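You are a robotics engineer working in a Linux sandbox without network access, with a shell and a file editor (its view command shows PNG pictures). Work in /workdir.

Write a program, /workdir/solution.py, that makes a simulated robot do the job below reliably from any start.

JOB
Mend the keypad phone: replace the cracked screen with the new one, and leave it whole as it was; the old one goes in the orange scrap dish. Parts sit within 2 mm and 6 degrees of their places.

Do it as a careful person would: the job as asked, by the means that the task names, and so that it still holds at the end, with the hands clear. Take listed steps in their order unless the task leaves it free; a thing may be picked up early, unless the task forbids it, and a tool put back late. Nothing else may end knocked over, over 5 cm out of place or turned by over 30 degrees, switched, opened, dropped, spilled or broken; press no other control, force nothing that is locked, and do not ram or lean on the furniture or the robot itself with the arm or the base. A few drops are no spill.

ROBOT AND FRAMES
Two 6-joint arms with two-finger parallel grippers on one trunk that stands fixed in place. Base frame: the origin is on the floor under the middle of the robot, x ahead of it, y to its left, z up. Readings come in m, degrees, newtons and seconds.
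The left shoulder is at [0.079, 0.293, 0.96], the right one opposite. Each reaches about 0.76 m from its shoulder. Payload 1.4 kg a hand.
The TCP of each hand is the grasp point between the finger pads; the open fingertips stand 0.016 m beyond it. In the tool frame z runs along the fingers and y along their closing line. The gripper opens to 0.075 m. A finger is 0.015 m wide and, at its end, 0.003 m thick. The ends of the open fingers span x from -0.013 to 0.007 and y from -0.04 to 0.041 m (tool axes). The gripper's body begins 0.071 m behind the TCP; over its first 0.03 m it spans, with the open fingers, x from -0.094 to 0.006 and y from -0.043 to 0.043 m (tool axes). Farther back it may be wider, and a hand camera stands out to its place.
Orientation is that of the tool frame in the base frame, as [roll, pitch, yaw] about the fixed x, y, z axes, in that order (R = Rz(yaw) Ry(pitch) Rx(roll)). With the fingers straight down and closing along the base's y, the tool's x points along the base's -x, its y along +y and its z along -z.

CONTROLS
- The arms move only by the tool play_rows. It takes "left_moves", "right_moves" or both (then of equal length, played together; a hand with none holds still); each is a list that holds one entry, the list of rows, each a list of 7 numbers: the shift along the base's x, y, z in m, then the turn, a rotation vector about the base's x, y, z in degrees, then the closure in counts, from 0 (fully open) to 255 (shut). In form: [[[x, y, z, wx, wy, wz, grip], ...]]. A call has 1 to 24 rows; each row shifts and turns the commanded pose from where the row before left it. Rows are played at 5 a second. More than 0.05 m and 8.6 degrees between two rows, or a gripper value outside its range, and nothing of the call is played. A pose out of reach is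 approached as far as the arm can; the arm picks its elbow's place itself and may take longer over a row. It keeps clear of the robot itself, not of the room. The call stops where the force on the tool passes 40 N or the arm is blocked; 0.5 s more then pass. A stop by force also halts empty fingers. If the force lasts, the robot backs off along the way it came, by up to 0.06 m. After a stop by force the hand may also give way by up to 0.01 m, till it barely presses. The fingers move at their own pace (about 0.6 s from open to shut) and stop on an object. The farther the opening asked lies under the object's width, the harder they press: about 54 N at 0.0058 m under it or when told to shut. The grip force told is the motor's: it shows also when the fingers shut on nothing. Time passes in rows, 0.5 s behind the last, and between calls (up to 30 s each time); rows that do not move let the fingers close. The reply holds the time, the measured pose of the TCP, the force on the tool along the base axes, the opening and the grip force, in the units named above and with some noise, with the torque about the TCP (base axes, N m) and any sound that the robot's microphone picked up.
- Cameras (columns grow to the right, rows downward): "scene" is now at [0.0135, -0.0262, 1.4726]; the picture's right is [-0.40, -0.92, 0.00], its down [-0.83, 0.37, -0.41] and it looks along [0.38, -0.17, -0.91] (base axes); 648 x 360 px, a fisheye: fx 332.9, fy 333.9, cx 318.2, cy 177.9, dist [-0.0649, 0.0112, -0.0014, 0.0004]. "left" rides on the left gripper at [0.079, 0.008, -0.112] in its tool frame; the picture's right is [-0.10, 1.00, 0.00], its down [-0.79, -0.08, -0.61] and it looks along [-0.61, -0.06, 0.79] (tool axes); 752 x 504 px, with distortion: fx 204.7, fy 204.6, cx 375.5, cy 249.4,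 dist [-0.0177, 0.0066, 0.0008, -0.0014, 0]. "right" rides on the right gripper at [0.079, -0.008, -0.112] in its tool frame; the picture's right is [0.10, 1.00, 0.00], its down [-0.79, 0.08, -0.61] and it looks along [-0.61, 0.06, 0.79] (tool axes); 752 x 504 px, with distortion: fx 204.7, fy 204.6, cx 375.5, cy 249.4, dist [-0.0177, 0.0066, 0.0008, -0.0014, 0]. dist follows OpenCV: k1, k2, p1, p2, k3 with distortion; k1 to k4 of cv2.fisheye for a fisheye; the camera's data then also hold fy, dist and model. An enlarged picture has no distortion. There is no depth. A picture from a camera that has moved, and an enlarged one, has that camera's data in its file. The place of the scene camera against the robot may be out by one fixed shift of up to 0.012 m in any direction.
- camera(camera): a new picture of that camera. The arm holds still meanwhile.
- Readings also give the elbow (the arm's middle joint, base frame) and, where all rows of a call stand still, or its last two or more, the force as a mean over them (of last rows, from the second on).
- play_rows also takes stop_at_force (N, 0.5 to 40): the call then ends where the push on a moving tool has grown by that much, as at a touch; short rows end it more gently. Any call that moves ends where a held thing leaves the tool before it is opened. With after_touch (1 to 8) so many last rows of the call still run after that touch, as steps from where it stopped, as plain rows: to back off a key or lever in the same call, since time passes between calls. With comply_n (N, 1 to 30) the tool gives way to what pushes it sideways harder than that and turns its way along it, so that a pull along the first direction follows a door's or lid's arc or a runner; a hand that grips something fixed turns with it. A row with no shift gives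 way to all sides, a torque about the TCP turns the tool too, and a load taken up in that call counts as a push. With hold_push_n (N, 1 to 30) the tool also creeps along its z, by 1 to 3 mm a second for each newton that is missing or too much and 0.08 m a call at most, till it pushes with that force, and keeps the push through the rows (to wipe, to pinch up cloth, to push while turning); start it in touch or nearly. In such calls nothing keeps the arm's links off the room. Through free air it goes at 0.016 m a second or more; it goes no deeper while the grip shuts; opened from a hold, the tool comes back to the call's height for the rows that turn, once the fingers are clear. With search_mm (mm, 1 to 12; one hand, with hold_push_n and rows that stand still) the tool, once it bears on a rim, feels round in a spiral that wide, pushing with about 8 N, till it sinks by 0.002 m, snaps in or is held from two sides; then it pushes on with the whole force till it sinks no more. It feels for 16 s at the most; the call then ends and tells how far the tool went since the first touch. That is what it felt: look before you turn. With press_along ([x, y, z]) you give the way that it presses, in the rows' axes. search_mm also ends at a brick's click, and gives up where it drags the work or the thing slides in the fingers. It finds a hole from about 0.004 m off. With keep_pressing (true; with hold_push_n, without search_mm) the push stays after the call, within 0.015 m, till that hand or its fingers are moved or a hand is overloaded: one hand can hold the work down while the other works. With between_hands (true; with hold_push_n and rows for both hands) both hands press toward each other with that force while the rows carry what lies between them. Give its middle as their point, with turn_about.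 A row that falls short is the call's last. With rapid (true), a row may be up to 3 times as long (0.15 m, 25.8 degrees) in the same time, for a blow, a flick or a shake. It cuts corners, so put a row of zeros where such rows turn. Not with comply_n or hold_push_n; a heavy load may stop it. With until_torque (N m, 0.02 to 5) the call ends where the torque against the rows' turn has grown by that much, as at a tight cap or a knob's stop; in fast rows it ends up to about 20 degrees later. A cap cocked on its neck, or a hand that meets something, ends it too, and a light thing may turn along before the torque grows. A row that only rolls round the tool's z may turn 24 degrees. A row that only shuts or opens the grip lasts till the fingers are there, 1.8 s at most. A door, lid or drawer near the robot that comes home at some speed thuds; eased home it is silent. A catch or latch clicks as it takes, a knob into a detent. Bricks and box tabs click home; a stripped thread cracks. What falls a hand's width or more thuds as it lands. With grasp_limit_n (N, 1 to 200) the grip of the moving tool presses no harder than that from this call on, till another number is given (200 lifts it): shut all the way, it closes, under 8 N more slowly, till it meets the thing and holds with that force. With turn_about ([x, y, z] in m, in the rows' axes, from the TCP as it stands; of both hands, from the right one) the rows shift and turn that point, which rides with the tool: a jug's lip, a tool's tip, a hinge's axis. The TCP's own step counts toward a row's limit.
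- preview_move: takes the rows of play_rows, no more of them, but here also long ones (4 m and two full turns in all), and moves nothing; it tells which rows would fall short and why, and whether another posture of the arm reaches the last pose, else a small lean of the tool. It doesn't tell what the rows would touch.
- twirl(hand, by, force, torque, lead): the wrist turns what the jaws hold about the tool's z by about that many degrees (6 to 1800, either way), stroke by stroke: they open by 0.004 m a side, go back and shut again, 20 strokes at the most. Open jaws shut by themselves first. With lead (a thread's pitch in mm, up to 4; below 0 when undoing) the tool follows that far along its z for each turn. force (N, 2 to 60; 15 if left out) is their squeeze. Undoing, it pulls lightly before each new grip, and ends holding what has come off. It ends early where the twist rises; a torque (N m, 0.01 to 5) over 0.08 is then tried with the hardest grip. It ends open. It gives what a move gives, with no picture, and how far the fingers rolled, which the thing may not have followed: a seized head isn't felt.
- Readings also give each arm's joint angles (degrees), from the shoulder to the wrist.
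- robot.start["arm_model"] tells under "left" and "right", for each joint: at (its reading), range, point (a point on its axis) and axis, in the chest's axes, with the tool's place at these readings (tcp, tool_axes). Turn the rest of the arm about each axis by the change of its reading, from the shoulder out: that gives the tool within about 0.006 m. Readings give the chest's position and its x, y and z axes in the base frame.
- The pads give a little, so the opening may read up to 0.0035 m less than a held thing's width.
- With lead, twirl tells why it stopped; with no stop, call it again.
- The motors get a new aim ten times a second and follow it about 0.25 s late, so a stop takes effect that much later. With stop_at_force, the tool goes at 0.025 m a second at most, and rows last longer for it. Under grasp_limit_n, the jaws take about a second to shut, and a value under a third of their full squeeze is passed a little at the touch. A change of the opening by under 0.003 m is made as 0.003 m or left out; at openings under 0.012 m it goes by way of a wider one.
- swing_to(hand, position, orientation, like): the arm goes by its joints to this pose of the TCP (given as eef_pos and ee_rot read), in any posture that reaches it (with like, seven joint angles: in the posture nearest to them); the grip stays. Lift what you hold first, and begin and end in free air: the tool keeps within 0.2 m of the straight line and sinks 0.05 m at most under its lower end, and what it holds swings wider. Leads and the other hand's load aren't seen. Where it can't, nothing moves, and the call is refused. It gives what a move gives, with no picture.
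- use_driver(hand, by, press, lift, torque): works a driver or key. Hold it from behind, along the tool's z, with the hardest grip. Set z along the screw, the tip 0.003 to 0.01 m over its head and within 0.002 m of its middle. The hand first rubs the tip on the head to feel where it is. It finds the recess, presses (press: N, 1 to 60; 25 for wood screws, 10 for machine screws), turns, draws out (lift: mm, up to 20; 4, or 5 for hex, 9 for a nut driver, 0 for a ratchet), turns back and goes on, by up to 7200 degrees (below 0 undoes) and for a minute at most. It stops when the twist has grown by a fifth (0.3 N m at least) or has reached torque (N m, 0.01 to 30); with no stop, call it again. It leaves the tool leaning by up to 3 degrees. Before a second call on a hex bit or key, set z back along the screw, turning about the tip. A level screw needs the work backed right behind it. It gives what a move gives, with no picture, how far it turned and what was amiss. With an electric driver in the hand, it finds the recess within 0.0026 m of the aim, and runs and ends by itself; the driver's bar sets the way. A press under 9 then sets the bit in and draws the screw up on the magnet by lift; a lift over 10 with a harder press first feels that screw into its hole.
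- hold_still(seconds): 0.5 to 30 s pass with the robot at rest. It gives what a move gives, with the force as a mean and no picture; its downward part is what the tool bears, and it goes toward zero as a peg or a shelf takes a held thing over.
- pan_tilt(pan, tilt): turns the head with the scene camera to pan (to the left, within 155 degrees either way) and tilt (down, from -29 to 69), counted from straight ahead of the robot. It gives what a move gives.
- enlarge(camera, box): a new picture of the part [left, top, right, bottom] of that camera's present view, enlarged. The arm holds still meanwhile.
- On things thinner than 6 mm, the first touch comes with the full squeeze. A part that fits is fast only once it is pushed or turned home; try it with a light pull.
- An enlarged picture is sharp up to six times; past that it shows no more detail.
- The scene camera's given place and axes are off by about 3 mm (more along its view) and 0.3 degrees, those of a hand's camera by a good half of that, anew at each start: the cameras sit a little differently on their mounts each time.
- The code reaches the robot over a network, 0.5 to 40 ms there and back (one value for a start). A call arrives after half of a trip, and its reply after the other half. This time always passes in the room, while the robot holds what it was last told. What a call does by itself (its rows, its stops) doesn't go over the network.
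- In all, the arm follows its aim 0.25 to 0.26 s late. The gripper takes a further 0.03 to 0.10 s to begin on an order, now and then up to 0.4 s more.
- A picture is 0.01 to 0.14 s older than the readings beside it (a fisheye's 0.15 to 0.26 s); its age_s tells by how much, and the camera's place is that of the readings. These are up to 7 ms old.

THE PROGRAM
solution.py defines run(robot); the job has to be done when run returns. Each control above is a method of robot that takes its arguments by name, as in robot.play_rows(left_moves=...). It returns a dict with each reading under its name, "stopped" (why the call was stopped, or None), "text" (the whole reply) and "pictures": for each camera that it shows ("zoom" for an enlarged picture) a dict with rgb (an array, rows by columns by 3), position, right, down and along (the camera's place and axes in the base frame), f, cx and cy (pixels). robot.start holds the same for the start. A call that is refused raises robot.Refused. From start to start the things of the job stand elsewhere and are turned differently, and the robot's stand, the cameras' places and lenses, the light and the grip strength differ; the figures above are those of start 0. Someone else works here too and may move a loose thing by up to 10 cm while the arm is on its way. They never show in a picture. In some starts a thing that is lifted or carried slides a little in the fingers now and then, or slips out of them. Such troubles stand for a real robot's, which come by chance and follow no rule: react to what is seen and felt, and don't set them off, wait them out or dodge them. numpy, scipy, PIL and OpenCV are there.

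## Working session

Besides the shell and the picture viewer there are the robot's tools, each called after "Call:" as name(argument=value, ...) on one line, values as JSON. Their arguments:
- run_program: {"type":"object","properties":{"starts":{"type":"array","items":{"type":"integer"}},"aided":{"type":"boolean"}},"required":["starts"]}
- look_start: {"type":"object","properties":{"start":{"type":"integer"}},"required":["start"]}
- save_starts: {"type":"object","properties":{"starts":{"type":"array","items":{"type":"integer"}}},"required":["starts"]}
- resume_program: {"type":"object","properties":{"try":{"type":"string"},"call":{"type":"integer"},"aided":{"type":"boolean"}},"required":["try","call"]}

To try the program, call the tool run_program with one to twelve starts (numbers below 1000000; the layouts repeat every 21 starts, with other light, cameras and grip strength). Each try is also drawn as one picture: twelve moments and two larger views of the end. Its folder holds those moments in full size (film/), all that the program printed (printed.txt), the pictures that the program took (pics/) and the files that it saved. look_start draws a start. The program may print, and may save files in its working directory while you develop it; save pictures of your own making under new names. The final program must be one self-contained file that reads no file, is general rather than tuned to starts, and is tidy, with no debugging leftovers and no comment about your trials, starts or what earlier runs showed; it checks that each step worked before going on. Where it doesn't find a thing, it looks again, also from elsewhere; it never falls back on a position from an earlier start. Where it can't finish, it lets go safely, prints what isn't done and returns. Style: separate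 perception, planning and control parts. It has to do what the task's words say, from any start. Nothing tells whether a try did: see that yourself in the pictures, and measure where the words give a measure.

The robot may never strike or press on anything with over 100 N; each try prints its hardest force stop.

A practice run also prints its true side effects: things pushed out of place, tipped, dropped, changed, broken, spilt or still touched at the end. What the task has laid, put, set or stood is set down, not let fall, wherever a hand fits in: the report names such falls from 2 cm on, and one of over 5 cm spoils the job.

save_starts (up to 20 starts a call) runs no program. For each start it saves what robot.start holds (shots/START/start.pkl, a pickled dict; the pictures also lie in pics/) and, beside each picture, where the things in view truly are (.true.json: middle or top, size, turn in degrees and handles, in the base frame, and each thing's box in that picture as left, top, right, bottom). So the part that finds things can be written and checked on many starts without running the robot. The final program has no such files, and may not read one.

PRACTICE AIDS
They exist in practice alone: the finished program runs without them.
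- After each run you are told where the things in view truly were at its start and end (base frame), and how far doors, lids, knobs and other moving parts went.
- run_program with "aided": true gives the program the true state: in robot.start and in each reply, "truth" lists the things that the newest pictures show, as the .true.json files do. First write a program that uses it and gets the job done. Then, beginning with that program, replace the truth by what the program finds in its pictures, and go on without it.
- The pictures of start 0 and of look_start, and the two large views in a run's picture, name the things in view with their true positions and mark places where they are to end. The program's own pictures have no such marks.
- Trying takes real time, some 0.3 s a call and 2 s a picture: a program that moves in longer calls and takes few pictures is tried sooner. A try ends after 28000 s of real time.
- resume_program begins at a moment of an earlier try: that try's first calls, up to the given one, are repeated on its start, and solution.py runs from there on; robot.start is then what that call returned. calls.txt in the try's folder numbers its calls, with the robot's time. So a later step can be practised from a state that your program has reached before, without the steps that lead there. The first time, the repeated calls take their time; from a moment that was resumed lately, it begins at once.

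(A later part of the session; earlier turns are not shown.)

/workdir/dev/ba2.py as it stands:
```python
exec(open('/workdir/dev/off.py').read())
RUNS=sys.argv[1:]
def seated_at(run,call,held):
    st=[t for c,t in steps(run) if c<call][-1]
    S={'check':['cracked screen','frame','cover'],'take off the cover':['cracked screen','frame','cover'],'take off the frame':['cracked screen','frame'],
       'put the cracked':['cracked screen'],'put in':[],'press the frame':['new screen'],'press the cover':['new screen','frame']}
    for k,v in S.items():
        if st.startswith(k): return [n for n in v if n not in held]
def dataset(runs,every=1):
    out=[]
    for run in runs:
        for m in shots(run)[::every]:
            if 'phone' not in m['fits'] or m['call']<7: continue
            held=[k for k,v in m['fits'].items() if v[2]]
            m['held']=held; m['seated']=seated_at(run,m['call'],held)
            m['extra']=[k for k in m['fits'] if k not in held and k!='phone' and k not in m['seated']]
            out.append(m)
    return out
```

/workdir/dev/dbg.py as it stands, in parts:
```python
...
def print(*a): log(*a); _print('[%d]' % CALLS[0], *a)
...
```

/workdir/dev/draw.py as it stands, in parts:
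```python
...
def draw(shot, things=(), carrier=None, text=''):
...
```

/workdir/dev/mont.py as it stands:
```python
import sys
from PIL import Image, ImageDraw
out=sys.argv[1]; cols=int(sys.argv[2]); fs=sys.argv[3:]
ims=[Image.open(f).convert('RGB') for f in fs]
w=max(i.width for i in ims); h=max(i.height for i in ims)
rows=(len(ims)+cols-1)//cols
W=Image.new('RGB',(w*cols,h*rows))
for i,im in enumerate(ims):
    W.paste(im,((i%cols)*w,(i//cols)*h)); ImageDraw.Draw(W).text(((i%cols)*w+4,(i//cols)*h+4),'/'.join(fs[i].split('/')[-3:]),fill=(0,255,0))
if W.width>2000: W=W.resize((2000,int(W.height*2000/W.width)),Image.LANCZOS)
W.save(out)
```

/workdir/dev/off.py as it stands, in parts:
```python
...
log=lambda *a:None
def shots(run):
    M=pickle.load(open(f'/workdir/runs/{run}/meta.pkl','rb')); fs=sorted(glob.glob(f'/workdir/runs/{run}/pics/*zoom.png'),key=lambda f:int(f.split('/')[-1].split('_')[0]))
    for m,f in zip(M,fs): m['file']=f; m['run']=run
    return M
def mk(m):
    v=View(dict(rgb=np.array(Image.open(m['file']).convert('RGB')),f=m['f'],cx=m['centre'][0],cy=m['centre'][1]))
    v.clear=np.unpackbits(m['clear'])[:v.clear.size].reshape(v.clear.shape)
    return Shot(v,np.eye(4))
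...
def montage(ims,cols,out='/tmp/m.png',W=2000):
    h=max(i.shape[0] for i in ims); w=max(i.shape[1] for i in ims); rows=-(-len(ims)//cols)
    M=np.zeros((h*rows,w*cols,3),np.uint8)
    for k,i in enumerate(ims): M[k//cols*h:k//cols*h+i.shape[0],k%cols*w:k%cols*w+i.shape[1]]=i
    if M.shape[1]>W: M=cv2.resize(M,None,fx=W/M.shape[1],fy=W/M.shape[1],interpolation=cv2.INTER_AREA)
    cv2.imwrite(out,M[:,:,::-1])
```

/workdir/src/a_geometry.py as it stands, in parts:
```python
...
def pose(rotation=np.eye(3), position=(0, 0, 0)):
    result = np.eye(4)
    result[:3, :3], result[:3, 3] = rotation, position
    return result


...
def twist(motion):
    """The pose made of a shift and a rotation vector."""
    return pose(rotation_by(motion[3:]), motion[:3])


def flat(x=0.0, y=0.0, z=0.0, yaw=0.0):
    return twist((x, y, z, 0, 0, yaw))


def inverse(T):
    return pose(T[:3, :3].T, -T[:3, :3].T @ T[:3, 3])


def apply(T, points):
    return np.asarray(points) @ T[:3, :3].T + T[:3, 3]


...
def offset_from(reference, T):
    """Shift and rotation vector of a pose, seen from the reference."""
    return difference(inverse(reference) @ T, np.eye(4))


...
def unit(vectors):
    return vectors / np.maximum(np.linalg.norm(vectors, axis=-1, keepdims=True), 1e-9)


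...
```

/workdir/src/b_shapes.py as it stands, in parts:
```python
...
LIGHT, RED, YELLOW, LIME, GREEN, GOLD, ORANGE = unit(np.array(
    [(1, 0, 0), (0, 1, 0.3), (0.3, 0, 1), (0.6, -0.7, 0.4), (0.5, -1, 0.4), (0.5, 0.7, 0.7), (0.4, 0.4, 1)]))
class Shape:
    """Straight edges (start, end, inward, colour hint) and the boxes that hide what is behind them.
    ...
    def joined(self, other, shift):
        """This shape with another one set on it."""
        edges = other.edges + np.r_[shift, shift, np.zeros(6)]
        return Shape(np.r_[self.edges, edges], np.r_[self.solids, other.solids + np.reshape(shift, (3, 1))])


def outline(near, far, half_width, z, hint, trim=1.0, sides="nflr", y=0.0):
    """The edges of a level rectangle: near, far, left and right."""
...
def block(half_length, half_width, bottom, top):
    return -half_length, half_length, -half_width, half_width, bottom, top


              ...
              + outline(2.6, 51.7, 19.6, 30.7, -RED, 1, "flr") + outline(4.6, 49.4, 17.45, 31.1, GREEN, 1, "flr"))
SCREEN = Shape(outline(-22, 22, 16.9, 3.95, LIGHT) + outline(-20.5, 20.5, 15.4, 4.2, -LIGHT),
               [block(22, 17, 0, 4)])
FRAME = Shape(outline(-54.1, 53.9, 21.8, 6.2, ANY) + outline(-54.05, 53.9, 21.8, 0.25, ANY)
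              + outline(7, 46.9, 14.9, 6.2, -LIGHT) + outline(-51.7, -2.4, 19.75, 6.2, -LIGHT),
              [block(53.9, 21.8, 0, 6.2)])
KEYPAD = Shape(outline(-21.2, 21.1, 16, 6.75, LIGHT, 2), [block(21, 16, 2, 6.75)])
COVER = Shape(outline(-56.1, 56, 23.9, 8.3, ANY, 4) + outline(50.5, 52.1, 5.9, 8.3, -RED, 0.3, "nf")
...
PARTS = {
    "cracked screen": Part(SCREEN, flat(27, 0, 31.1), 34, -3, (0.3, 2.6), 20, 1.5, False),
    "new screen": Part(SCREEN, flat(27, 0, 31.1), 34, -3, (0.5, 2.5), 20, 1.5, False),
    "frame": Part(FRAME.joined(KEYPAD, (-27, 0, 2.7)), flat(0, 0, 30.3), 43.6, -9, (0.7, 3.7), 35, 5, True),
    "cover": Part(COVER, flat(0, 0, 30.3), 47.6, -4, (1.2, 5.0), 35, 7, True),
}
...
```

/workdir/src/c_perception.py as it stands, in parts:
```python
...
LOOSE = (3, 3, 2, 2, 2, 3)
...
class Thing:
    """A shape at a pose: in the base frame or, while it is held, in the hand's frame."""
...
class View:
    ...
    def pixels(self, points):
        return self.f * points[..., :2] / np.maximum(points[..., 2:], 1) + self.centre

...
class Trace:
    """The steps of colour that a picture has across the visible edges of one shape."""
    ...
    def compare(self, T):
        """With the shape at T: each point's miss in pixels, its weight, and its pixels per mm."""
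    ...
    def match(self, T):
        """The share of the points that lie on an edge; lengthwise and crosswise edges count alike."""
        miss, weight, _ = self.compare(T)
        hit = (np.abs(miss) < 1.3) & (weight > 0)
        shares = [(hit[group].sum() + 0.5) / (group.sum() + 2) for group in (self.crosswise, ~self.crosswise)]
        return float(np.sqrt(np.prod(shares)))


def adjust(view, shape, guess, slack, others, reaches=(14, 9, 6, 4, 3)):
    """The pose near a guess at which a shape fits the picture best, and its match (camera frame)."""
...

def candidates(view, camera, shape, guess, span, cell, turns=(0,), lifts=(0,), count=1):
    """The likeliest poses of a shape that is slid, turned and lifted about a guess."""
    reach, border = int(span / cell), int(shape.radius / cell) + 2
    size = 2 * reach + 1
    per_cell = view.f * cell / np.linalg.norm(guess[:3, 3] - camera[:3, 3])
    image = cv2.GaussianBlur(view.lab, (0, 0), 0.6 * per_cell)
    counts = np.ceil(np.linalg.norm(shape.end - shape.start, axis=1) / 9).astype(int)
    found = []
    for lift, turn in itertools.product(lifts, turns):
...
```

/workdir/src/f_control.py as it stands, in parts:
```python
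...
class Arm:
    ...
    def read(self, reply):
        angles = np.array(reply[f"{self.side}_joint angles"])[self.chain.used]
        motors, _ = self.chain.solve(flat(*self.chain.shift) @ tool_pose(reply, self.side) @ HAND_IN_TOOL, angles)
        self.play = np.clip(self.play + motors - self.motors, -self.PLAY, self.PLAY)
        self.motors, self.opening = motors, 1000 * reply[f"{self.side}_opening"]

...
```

Call:
resume_program(try="031_start0", call=162, aided=true)

```text
start 0: the program ran to its end; ended at 246 s after 1 calls; force stops 0; side effects: keypad frame is still touched; picture: runs/035_start0/film.png
truly, at the start (base frame, m): new screen middle [0.539, 0.177, 0.766], turned -92.0 degrees; keypad middle [0.488, 0.1, 0.786], turned -90.0 degrees; front cover middle [0.515, 0.1, 0.784], turned -90.0 degrees; cracked screen middle [0.542, 0.1, 0.783], turned -90.0 degrees; orange scrap dish top [0.515, -0.026, 0.754], turned -92.0 degrees; scrap dish middle [0.515, -0.026, 0.76], turned -92.0 degrees; screen rest middle [0.483, 0.213, 0.757], turned -92.0 degrees
truly, at the end (base frame, m): new screen middle [0.542, 0.1, 0.783], turned -90.0 degrees; keypad middle [0.489, 0.1, 0.787], turned -90.0 degrees; screen frame middle [0.515, 0.1, 0.784], turned -90.0 degrees; front cover middle [0.422, -0.023, 0.754], turned -180.0 degrees; cracked screen middle [0.516, -0.025, 0.756], turned -108.0 degrees; orange scrap dish top [0.515, -0.026, 0.754], turned -92.0 degrees; screen rest middle [0.483, 0.213, 0.757], turned -92.0 degrees; scrap dish middle [0.515, -0.026, 0.76], turned -92.0 degrees; kitchen scale middle [0.72, 0.22, 0.759], turned -90.0 degrees; precision screwdriver middle [0.741, -0.217, 0.758], turned -57.0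 degrees; glue tube middle [0.853, -0.098, 0.763], turned -123.0 degrees; scrap parts tub middle [0.91, 0.125, 0.77], turned -90.0 degrees; silicone work mat middle [0.778, -0.202, 0.751], turned -90.0 degrees; good parts tub middle [0.91, 0.25, 0.77], turned -90.0 degrees; tweezers middle [0.735, -0.281, 0.757], turned 22.0 degrees
time_s: 246.3
left_eef_pos: [0.5034, 0.105, 0.7892]
left_ee_rot: [176.2, 21.2, -180.0]
left_force: [-2.2, 1.1, 27.0]
left_torque: [-0.25, -0.17, 0.05]
left_opening: 0.0426
left_gripper_force: 32.1
left_joint angles: [25.9, 48.9, 0.0, 78.9, 34.5, 102.5, 24.6]
left_elbow: [0.2569, 0.2041, 1.1328]
right_eef_pos: [0.2596, -0.3016, 1.0315]
right_ee_rot: [-180.0, 1.4, 179.8]
right_force: [-0.5, 0.7, 0.1]
right_torque: [-0.03, -0.12, 0.04]
right_opening: 0.0751
right_gripper_force: 0.1
right_joint angles: [-0.4, -6.4, 0.0, 98.5, 86.4, 90.0, -0.3]
right_elbow: [0.0512, -0.3001, 1.2221]
left joints allow a turn about the tool's z of: [150.0, -90.0]
chest position: [-0.0005, -0.0, 0.9599]
chest axes: [[1.0, 0.0, 0.0006], [0.0, 1.0, 0.0001], [-0.0006, -0.0001, 1.0]]
head pan, tilt: [9.9, 58.1]
{'name': 'keypad', 'centre': [0.489, 0.1, 0.787], 'size': [0.039, 0.049, 0.007], 'yaw': -90.0, 'tilt': 0, 'foot_top_z': [0.784, 0.791]}
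{'name': 'screen frame', 'centre': [0.515, 0.1, 0.784], 'size': [0.044, 0.108, 0.006], 'yaw': -90.0, 'tilt': 0, 'foot_top_z': [0.781, 0.788]}
```

```bash
cd /workdir; cat > /tmp/a.py <<'E'
exec(open('/workdir/dev/ba2.py').read())
ims=[]
for run,call in (('034_start2',36),('034_start2',222),('034_start2',343)):
    m=[m for m in shots(run) if m['call']==call][0]; sh=mk(m); name='cover'
    P,mp=adjust(sh.view,PARTS[name].shape,m['fits'][name][0],LOOSE,[])
    seen=[]
    for T0 in (m['fits']['phone'][0], P@flat(z=-31.4), P@flat(z=-32.6)):
      for rs in ((14,9,6,4,3),(5,4,3)):
        T,match=adjust(sh.view,VISE,T0,(8,8,8,4,4,4),[(PARTS[name].shape,P)],rs)
        print(call,rs[0],offset_from(T@PARTS[name].seat,P),match); seen.append((match,T))
    match,T=max(seen,key=lambda x:x[0])
    im=draw(sh,[Thing('c',COVER,P,match=mp),Thing('v',VISE,T,match=match)])
    ims.append(cv2.resize(im[0:400,170:610],None,fx=1.5,fy=1.5,interpolation=cv2.INTER_CUBIC))
montage(ims,3)
E
python3 /tmp/a.py
```

```text
36 14 [-0.25 -0.05  0.12 -0.17  0.15 -0.12] 0.944269040972503
36 5 [-0.25 -0.05  0.12 -0.16  0.15 -0.12] 0.9496495348971824
36 14 [-0.25 -0.05  0.12 -0.17  0.15 -0.12] 0.9496495348971824
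36 5 [-0.6   0.11  1.02  0.19 -0.36  0.08] 0.8943892134956634
36 14 [-0.25 -0.06  0.12 -0.16  0.15 -0.13] 0.944269040972503
36 5 [ 2.55  0.48  0.6  -0.49 -0.54  0.3 ] 0.44842225228000143
222 14 [-0.16  0.06  2.24  0.18 -0.38  0.08] 0.8868094051444377
222 5 [ 0.23 -0.12  1.28 -0.21  0.14 -0.13] 0.9378424217624088
222 14 [-0.16  0.06  2.24  0.17 -0.38  0.08] 0.8868094051444377
222 5 [ 0.22 -0.12  1.28 -0.21  0.14 -0.13] 0.9378424217624088
222 14 [-0.16  0.06  2.24  0.17 -0.39  0.08] 0.8868094051444377
222 5 [-0.16  0.06  2.25  0.18 -0.39  0.08] 0.8868094051444377
343 14 [ 0.22 -0.18  1.36  0.22  0.51 -0.07] 0.8952402801487447
343 5 [ 0.22 -0.19  1.34  0.22  0.52 -0.07] 0.8895920201023183
343 14 [ 0.22 -0.19  1.36  0.23  0.5  -0.07] 0.8895920201023183
343 5 [ 0.22 -0.18  1.35  0.22  0.51 -0.06] 0.8895920201023183
343 14 [ 0.22 -0.18  1.36  0.22  0.5  -0.07] 0.8952402801487447
343 5 [ 0.22 -0.19  1.36  0.22  0.5  -0.07] 0.8952402801487447
```

View /tmp/m.png

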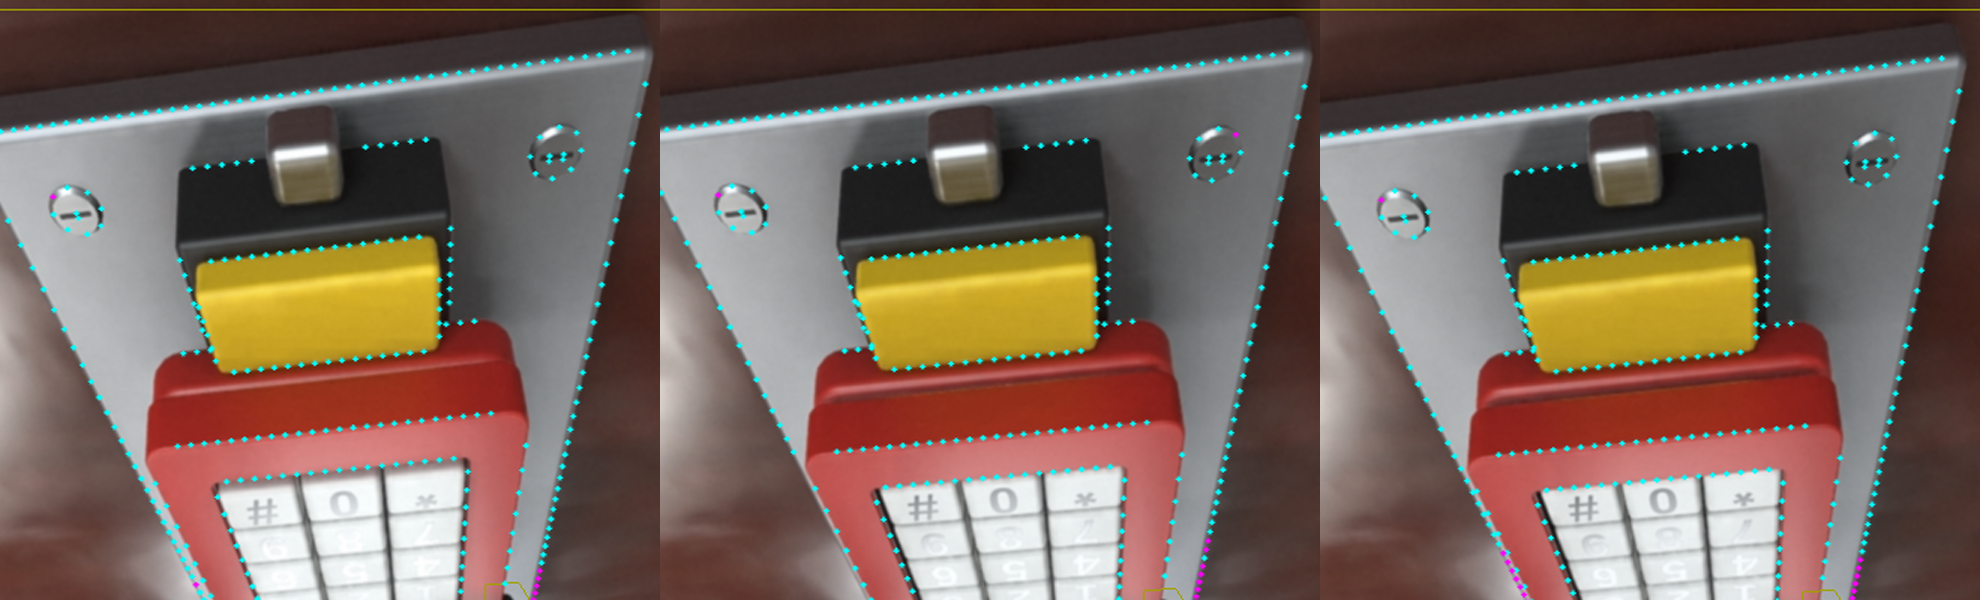

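```bash
cd /workdir; cat > /tmp/a.py <<'E'
exec(open('/workdir/dev/ba2.py').read())
def score(view,shape,T,others):
    tr=Trace(view,shape,T,others,3)
    if not len(tr.points): return 0
    miss,w,_=tr.compare(T); h=(w>0)*np.exp(-.5*(miss/.8)**2)
    return float(np.sqrt(np.prod([(h[g].sum()+.5)/(g.sum()+2) for g in (tr.crosswise,~tr.crosswise)])))
def multi(view,shape,guess,slack,others,mode):
    T,m=adjust(view,shape,guess,slack,others)
    if mode==0: return T,m
    outs=[(T,m),adjust(view,shape,guess,slack,others,(6,4,3))]
    if mode>=2:
        B=max(outs,key=lambda o:score(view,shape,o[0],others))[0]
        ray=unit(B[:3,3]); side=unit(np.cross(ray,B[:3,1]))
        for d in (1.5*ray,-1.5*ray,1.3*side,-1.3*side)+((2.6*side,-2.6*side) if mode==3 else ()):
            outs.append(adjust(view,shape,pose(B[:3,:3],B[:3,3]+d),slack,others,(6,4,3)))
    return max(outs,key=lambda o:score(view,shape,o[0],others))
F2=Shape(outline(-54.1, 53.9, 21.8, 6.2, ANY) + outline(-54.05, 53.9, 21.8, 0.25, ANY)+ outline(7, 46.9, 14.9, 6.2, -LIGHT) + outline(-51.7, -2.4, 19.75, 6.2, -LIGHT,1,'lr'),[block(53.9, 21.8, 0, 6.2)]).joined(Shape(outline(-21.2, 21.1, 16, 6.75, LIGHT, 2,'lr'), [block(21, 16, 2, 6.75)]),(-27,0,2.7))
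cases=[]
for run in ['034_start%d'%i for i in range(4)]:
    L=open(f'/workdir/runs/{run}/log.txt').read().split('\n')
    tag={int(l.split(']')[0][1:]):l.split()[1] for l in L if l and l.split()[1] in('learnt','sink','press','home')}
    n=0
    for m in dataset([run]):
        if m['call'] not in tag or not set(m['held'])&{'frame','cover'}: continue
        n+=1
        if tag[m['call']] in('sink','press') and n%6: continue
        m['sh']=mk(m); m['tag']=tag[m['call']]; cases.append(m)
for what,shape in (('vise',VISE),('frame',PARTS['frame'].shape),('frame',F2),('cover',COVER)):
  for mode in (0,1,2,3):
    rng=np.random.default_rng(0); bad=[]; t=time.time(); res=[]
    for m in cases:
        name=m['held'][0]
        if what!='vise' and what!=name: continue
        P=m['fits'][name][0]; oth=[(PARTS[name].shape,P)] if what=='vise' else []
        G=m['fits']['phone'][0] if what=='vise' else P
        outs=[multi(m['sh'].view,shape,G@twist(rng.normal(size=6)*((1,1,1,.5,.5,.5) if what=='vise' else (1,.3,1,.2,1,.2))),(8,8,8,4,4,4) if what=='vise' else LOOSE,oth,mode) for k in range(5)]
        best=max(outs,key=lambda o:score(m['sh'].view,shape,o[0],oth))[0]
        sft=flat(z=30) if what=='vise' else np.eye(4)
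        bad+=[abs(offset_from(best@sft,o[0]@sft)[:3]).max()>.3 for o in outs]
        if mode==3 and what=='frame' and m['tag'] in('learnt','home'): res.append(offset_from(multi(m['sh'].view,VISE,m['fits']['phone'][0],(8,8,8,4,4,4),[(shape,best)],2)[0]@flat(z=30.3),best))
    print(what,mode,'bad %.2f'%np.mean(bad),'t %.3f'%((time.time()-t)/len(bad)))
    if res: print(np.array(res))
E
time python3 /tmp/a.py
```

```text
vise 0 bad 0.01 t 0.014
vise 1 bad 0.06 t 0.024
vise 2 bad 0.03 t 0.056
vise 3 bad 0.03 t 0.072
frame 0 bad 0.19 t 0.015
frame 1 bad 0.19 t 0.024
frame 2 bad 0.07 t 0.057
frame 3 bad 0.03 t 0.080
[[-0.43 -0.14  0.22 -0.11  0.32 -0.  ]
 [-0.43 -0.15  0.28 -0.08  0.31 -0.02]
 [-0.06  0.01 -0.19 -0.38  0.48  0.  ]
 [-0.08 -0.08  0.04 -0.39  0.21 -0.09]
 [ 0.27 -0.09 -0.46 -0.79 -0.09 -0.32]
 [ 0.05 -0.09 -0.27 -0.3   0.26 -0.06]
 [ 0.07 -0.1  -0.3  -0.04  0.13 -0.03]]
frame 0 bad 0.17 t 0.013
frame 1 bad 0.17 t 0.020
frame 2 bad 0.11 t 0.049
frame 3 bad 0.01 t 0.070
[[-0.56 -0.14  0.34 -0.11  0.38  0.  ]
 [-0.5  -0.15  0.35 -0.09  0.34 -0.02]
 [-0.09  0.01 -0.08 -0.41  0.54  0.  ]
 [-0.08 -0.08  0.07 -0.4   0.22 -0.09]
 [ 0.15 -0.08 -0.24 -0.66  0.02 -0.33]
 [-0.03 -0.1  -0.1  -0.35  0.35 -0.05]
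 [-0.12 -0.1   0.04 -0.06  0.34 -0.03]]
cover 0 bad 0.04 t 0.010
cover 1 bad 0.03 t 0.017
cover 2 bad 0.01 t 0.040
cover 3 bad 0.00 t 0.051
real	0m58.062s
user	0m58.049s
sys	0m0.188s
```

```bash
cd /workdir; ls runs/034_start0 | grep "^v1[0-4]" | tr '\n' ' '; python3 dev/mont.py /tmp/m.png 3 runs/034_start0/v{110,116,141,194,203}.jpg runs/034_start2/v136.jpg
```

```text
v102.jpg v106.jpg v108.jpg v110.jpg v116.jpg v119.jpg v121.jpg v126.jpg v131.jpg v136.jpg v141.jpg v143.jpg v147.jpg v149.jpg 
```

View /tmp/m.png

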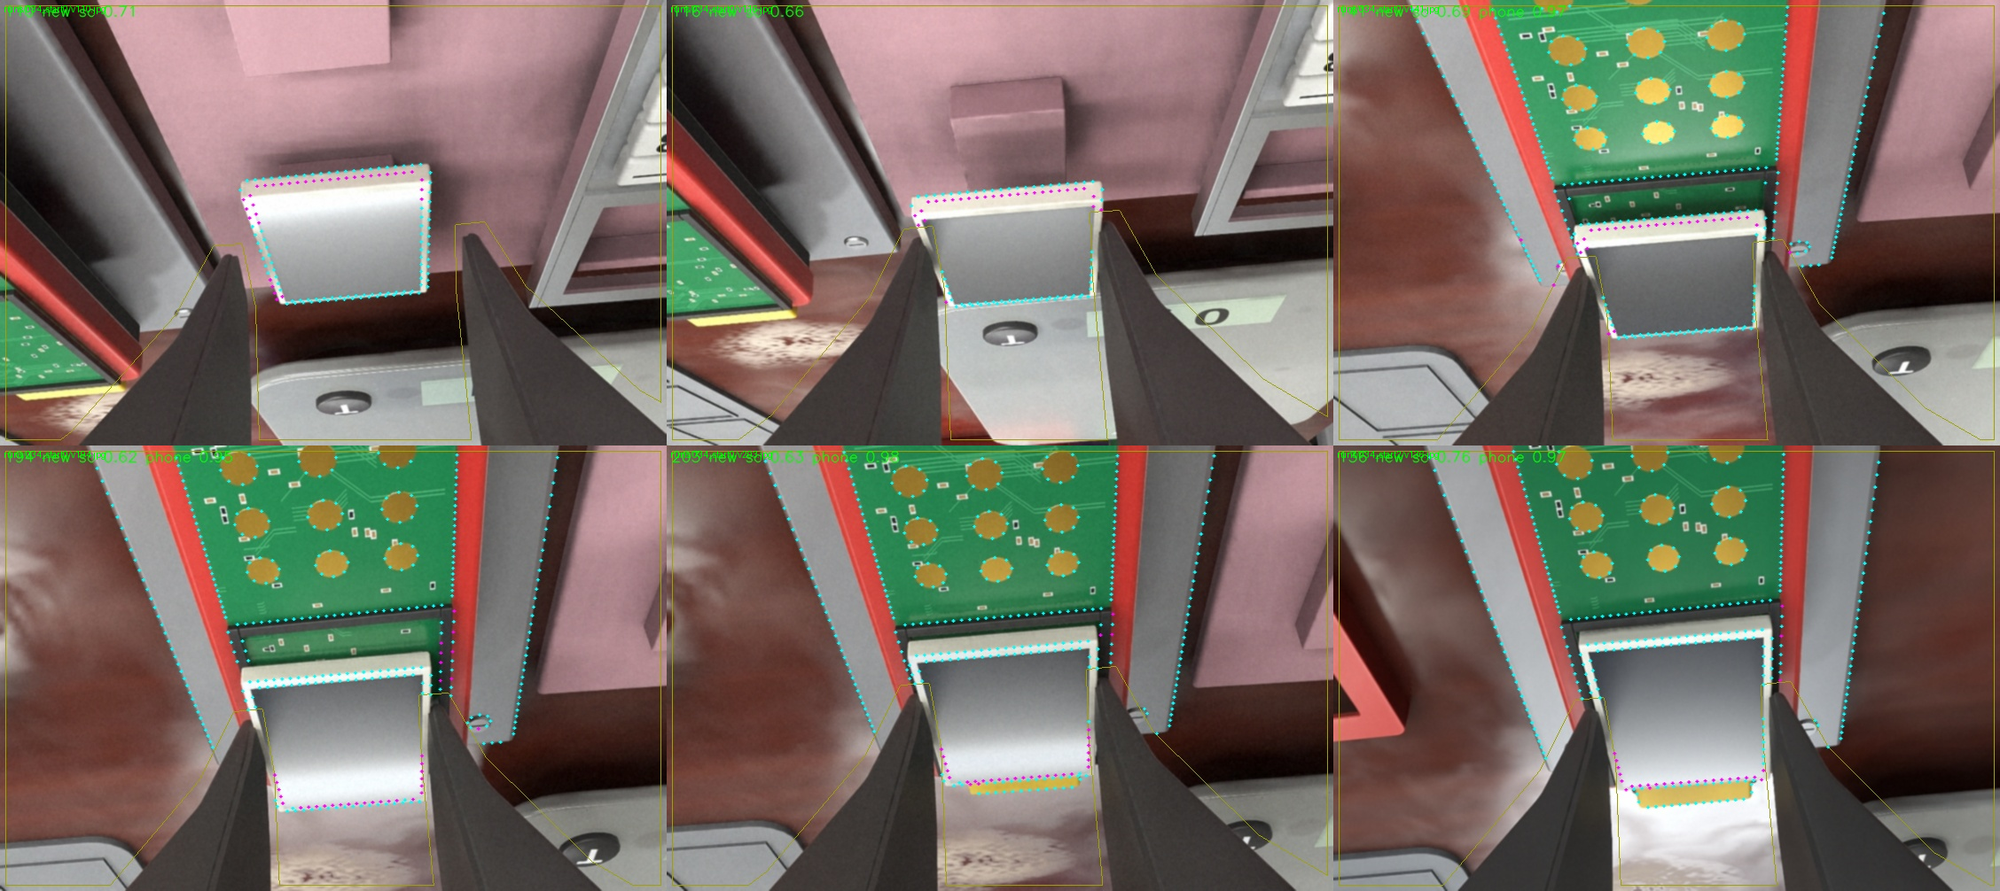

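```bash
cd /workdir; python3 - <<'E'
s=open('src/b_shapes.py').read()
s=s.replace("""SCREEN = Shape(outline(-22, 22, 16.9, 3.95, LIGHT) + outline(-20.5, 20.5, 15.4, 4.2, -LIGHT),
               [block(22, 17, 0, 4)])""","""SCREEN = Shape(outline(-22, 22, 16.9, 3.95, LIGHT) + outline(-22, 22, 16.9, 0.1, LIGHT)
               + outline(-20.5, 20.5, 15.4, 4.2, -LIGHT),
               [block(22, 17, 0, 4)])""")
s=s.replace("outline(-51.7, -2.4, 19.75, 6.2, -LIGHT),","outline(-51.7, -2.4, 19.75, 6.2, -LIGHT, 1, \"lr\"),")
s=s.replace("KEYPAD = Shape(outline(-21.2, 21.1, 16, 6.75, LIGHT, 2),","KEYPAD = Shape(outline(-21, 21, 16, 6.75, LIGHT, 2, \"lr\"),")
open('src/b_shapes.py','w').write(s)
s=open('src/c_perception.py').read()
s=s.replace("hit = (np.abs(miss) < 1.3) & (weight > 0)","hit = np.exp(-0.5 * miss ** 2) * (weight > 0)")
s=s.replace('''def candidates(view''','''def adjust_thoroughly(view, shape, guess, slack, others):
    """Adjust from several places: edges that lie close together are easily taken for each other."""
    first = adjust(view, shape, guess, slack, others)
    ray = unit(first[0][:3, 3])
    across = unit(np.cross(ray, first[0][:3, 1]))
    shifts = [size * ray for size in (-1.5, 1.5)] + [size * across for size in (-2.6, -1.3, 1.3, 2.6)]
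    trials = [guess] + [flat(*shift) @ first[0] for shift in shifts]
    return max([first] + [adjust(view, shape, T, slack, others, (6, 4, 3)) for T in trials], key=lambda fit: fit[1])


def candidates(view''')
open('src/c_perception.py','w').write(s)
E
cat > /tmp/a.py <<'E'
exec(open('/workdir/dev/ba2.py').read())
for run in ['034_start%d'%i for i in range(4)]:
    L=open(f'/workdir/runs/{run}/log.txt').read().split('\n'); n=0
    for m in shots(run):
        for name in ('new screen','cracked screen'):
            if name not in m['fits'] or m['call']<7: continue
            n+=1
            if name=='new screen' and m['fits'][name][2] and n%3: continue
            sh=mk(m); P0,m0,held=m['fits'][name]
            P,mp=adjust_thoroughly(sh.view,SCREEN,P0,LOOSE,[])
            tr=Trace(sh.view,Shape(outline(-22,22,16.9,.1,LIGHT,1,'n'),SCREEN.solids),P,[],6)
            foot=np.median(tr.compare(P)[0]) if len(tr.points) else np.nan
            ref=inverse(m['mount']) if held else m['fits']['phone'][0]@PARTS[name].seat if 'phone' in m['fits'] else P0
            print(run[-1],m['call'],name[:3],'held' if held else 'seat' if 'phone' in m['fits'] else 'free',offset_from(ref,P).round(1),'m %.2f %.2f foot %.1f'%(m0,mp,foot), 'moved %.1f'%abs(offset_from(P0,P)[:3]).max())
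E
time python3 /tmp/a.py | sed 's/  */ /g'
```

```text
0 81 cra seat [ 0. -0. -0.1 -0.3 -0.2 -0. ] m 0.83 0.70 foot 2.2 moved 0.2
0 83 cra seat [-0.4 0. 0.1 -0.3 -0.3 0. ] m 0.84 0.72 foot -2.3 moved 0.1
0 91 cra held [ 1. 0.1 -2.8 -0.2 30.2 0.1] m 0.77 0.71 foot 0.1 moved 0.5
0 93 cra held [ 1. -0. -3.2 -0.2 30.1 0.1] m 0.94 0.85 foot 0.5 moved 0.4
0 95 cra held [ 1.1 0. -3.1 -0.2 30.1 0.1] m 0.96 0.82 foot 0.9 moved 0.5
0 102 cra free [-0.1 0. 0.1 0.1 0. 0. ] m 0.98 0.84 foot 1.9 moved 0.1
0 106 new free [ 2.3 -0.1 -0.6 -0.3 3.4 -0.5] m 0.58 0.58 foot 3.0 moved 2.3
0 108 new free [ 0.3 -0. -0.2 -0.1 0.2 -0. ] m 0.91 0.83 foot 0.5 moved 0.3
0 110 new free [0.6 0. 0.1 0.1 1.3 0.1] m 0.71 0.59 foot 0.0 moved 0.6
0 121 new held [ 2.9 0.1 -3.3 0.2 28. -0.4] m 0.68 0.58 foot 0.0 moved 0.3
0 136 new held [ 6.2 -0.1 -3.5 -0.2 28.5 -0.7] m 0.68 0.59 foot 0.1 moved 3.2
0 147 new held [ 6.4 -0.2 -2.9 -0.4 26.7 -0.8] m 0.66 0.63 foot 0.0 moved 3.0
0 153 new held [ 2. 0.3 -0.5 1. 24.1 0.5] m 0.67 0.61 foot -2.8 moved 2.1
0 161 new held [ 4.8 0.1 -2.9 0.2 26.2 -0.2] m 0.70 0.63 foot 5.4 moved 1.3
0 169 new held [ 2.4 0.3 -0.9 0.9 23. 0.4] m 0.70 0.62 foot 0.0 moved 1.8
0 177 new held [ 2.6 0.3 -0.6 0.8 20.9 0.5] m 0.69 0.65 foot 0.0 moved 0.8
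0 185 new held [ 6.4 0.6 -0.9 1.5 19. 0.9] m 0.74 0.71 foot 0.1 moved 3.5
0 194 new held [ 6.2 0. -2.9 -0. 20.8 -0.3] m 0.62 0.58 foot 0.4 moved 0.4
0 203 new held [ 6.1 0. -2.9 -0. 20.8 -0.2] m 0.63 0.59 foot 0.5 moved 0.3
0 209 new free [ 0.1 -0. -0. -0. 0.1 -0. ] m 0.98 0.83 foot 1.9 moved 0.1
0 210 new seat [-0.2 0.2 -0.1 -0.3 0.6 -0. ] m 0.96 0.90 foot 0.8 moved 0.2
1 78 cra seat [-0.3 0. 0.1 -0.5 0.9 -0.2] m 0.96 0.89 foot 0.4 moved 0.1
1 80 cra seat [-0. -0. -0. -0.6 -0. -0. ] m 0.98 0.84 foot 3.1 moved 0.0
1 85 cra held [ 3.2 0. -1.9 -0.5 6.2 0.2] m 0.97 0.92 foot 0.2 moved 0.1
1 87 cra held [ 3.3 -0. -2.1 -0.4 6.1 0.3] m 0.96 0.82 foot 0.0 moved 0.0
1 89 cra held [ 3.2 0. -1.9 -0.4 6.2 0.2] m 0.97 0.85 foot 0.0 moved 0.0
1 96 cra free [-0.1 0. 0.2 0.3 0.1 0.1] m 0.98 0.82 foot 0.0 moved 0.2
1 101 new free [ 0.2 0. -0.3 0.1 -0.1 0. ] m 0.98 0.90 foot 0.2 moved 0.3
1 104 new free [ 0. 0. -0. 0.2 0.1 0. ] m 0.98 0.89 foot 0.3 moved 0.0
1 106 new free [ 0.1 -0. -0. -0. 0.1 -0. ] m 0.98 0.94 foot 0.2 moved 0.1
1 116 new held [ 1.7 0.1 -2.3 -0.1 7.9 -0.3] m 0.96 0.90 foot 0.2 moved 0.1
1 122 new held [ 1.8 0.1 -2.4 -0.1 7.9 -0.3] m 0.97 0.90 foot 0.3 moved 0.1
1 126 new free [ 0.1 -0. -0.1 -0.1 -0. -0. ] m 0.98 0.84 foot 2.2 moved 0.1
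1 127 new seat [-0.3 0. -0.5 -0.3 1.3 0. ] m 0.96 0.89 foot 0.3 moved 0.2
2 77 cra seat [-0.1 -0. 0.1 -0.5 -0.1 -0.1] m 0.75 0.67 foot 2.2 moved 0.1
2 79 cra seat [-0.2 0. 0. -0.3 -0.3 0. ] m 0.67 0.59 foot -2.7 moved 0.0
2 85 cra held [ 0.7 0. -2.8 -0.3 29.9 0. ] m 0.70 0.62 foot 1.4 moved 0.3
2 87 cra held [ 0.6 -0. -2.8 -0.6 30.1 -0. ] m 0.93 0.80 foot 2.1 moved 0.1
2 89 cra held [ 0.8 0. -3. -0.4 30.1 -0.1] m 0.88 0.80 foot 1.1 moved 0.3
2 96 cra free [ 0.2 -0. -0.1 0. -0. 0. ] m 0.98 0.80 foot 0.0 moved 0.2
2 102 new free [ 0.1 -0. -0.1 -0.1 -0. -0. ] m 0.98 0.95 foot 0.5 moved 0.1
2 104 new free [ 0.1 -0. -0.1 -0.1 0. -0. ] m 0.95 0.90 foot 0.4 moved 0.1
2 110 new held [ 2.3 0.1 -3.1 0.2 17.5 -0.2] m 0.83 0.79 foot 0.5 moved 0.1
2 120 new held [ 2.5 0.1 -2.8 0.1 16.4 -0.3] m 0.75 0.73 foot 0.3 moved 0.1
2 136 new held [ 2.1 0.1 -2.9 0.1 17.7 -0.3] m 0.76 0.72 foot 1.0 moved 0.1
2 142 new free [ 0.1 -0. -0. -0.1 0. -0. ] m 0.98 0.85 foot 2.8 moved 0.1
2 143 new seat [ 0.3 0.1 -0.2 -0.2 -0.3 0. ] m 0.96 0.91 foot 0.9 moved 0.7
3 79 cra seat [-0.4 0. 0.4 0.1 0.1 -0. ] m 0.96 0.87 foot 1.1 moved 0.4
3 81 cra seat [-0.2 -0. 0.1 -0.5 -0.1 -0. ] m 0.97 0.80 foot 3.9 moved 0.1
3 88 cra held [ 2.2 0. -2.3 -0.6 16.1 0. ] m 0.82 0.76 foot 0.5 moved 0.2
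3 90 cra held [ 2.3 -0. -2.6 -0.4 16.3 0.1] m 0.81 0.80 foot 0.3 moved 0.1
3 92 cra held [ 2.2 -0. -2.5 -0.3 16.2 0. ] m 0.97 0.88 foot 0.8 moved 0.1
3 98 cra free [ 0.1 -0. -0.1 -0. -0.1 0. ] m 0.98 0.84 foot 0.0 moved 0.1
3 103 new free [-0. 0. 0.1 0.2 0.1 0. ] m 0.98 0.90 foot 0.5 moved 0.1
3 105 new free [-0. 0. 0.1 0.1 0.1 0. ] m 0.98 0.88 foot 0.5 moved 0.1
3 110 new held [ 3. 0. -2.5 0. 13.7 -0.2] m 0.97 0.89 foot 0.4 moved 0.2
3 118 new held [ 2.9 0. -2.4 -0. 13.9 -0.2] m 0.95 0.87 foot 0.4 moved 0.2
3 124 new held [ 2.8 0. -2.3 0. 13.8 -0.2] m 0.96 0.81 foot 2.6 moved 0.1
3 128 new free [ 0.1 -0. -0.1 -0.1 0. -0. ] m 0.98 0.83 foot 2.9 moved 0.1
3 129 new seat [-0.2 0.1 -0.3 -0.4 0.4 0. ] m 0.96 0.88 foot 1.0 moved 0.2
real	0m4.271s
user	0m4.401s
sys	0m0.147s
```

```bash
cd /workdir; cat > /tmp/a.py <<'E'
exec(open('/workdir/dev/ba2.py').read())
ims=[];raw=[]
for call in (110,121,147,203):
    m=[m for m in shots('034_start0') if m['call']==call][0]; sh=mk(m); P0=m['fits']['new screen'][0]
    P,mp=adjust_thoroughly(sh.view,SCREEN,P0,LOOSE,[])
    c=sh.view.pixels(apply(P,(-5,0,4))).astype(int); crop=lambda im:cv2.resize(im[c[1]-110:c[1]+110,c[0]-135:c[0]+135],None,fx=1.85,fy=1.85,interpolation=cv2.INTER_CUBIC)
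    ims.append(crop(draw(sh,[Thing('c',SCREEN,P,match=mp)]))); raw.append(crop(np.array(Image.open(m['file']).convert('RGB'))))
montage(ims+raw,4)
E
python3 /tmp/a.py
```

```text
(no output)
```

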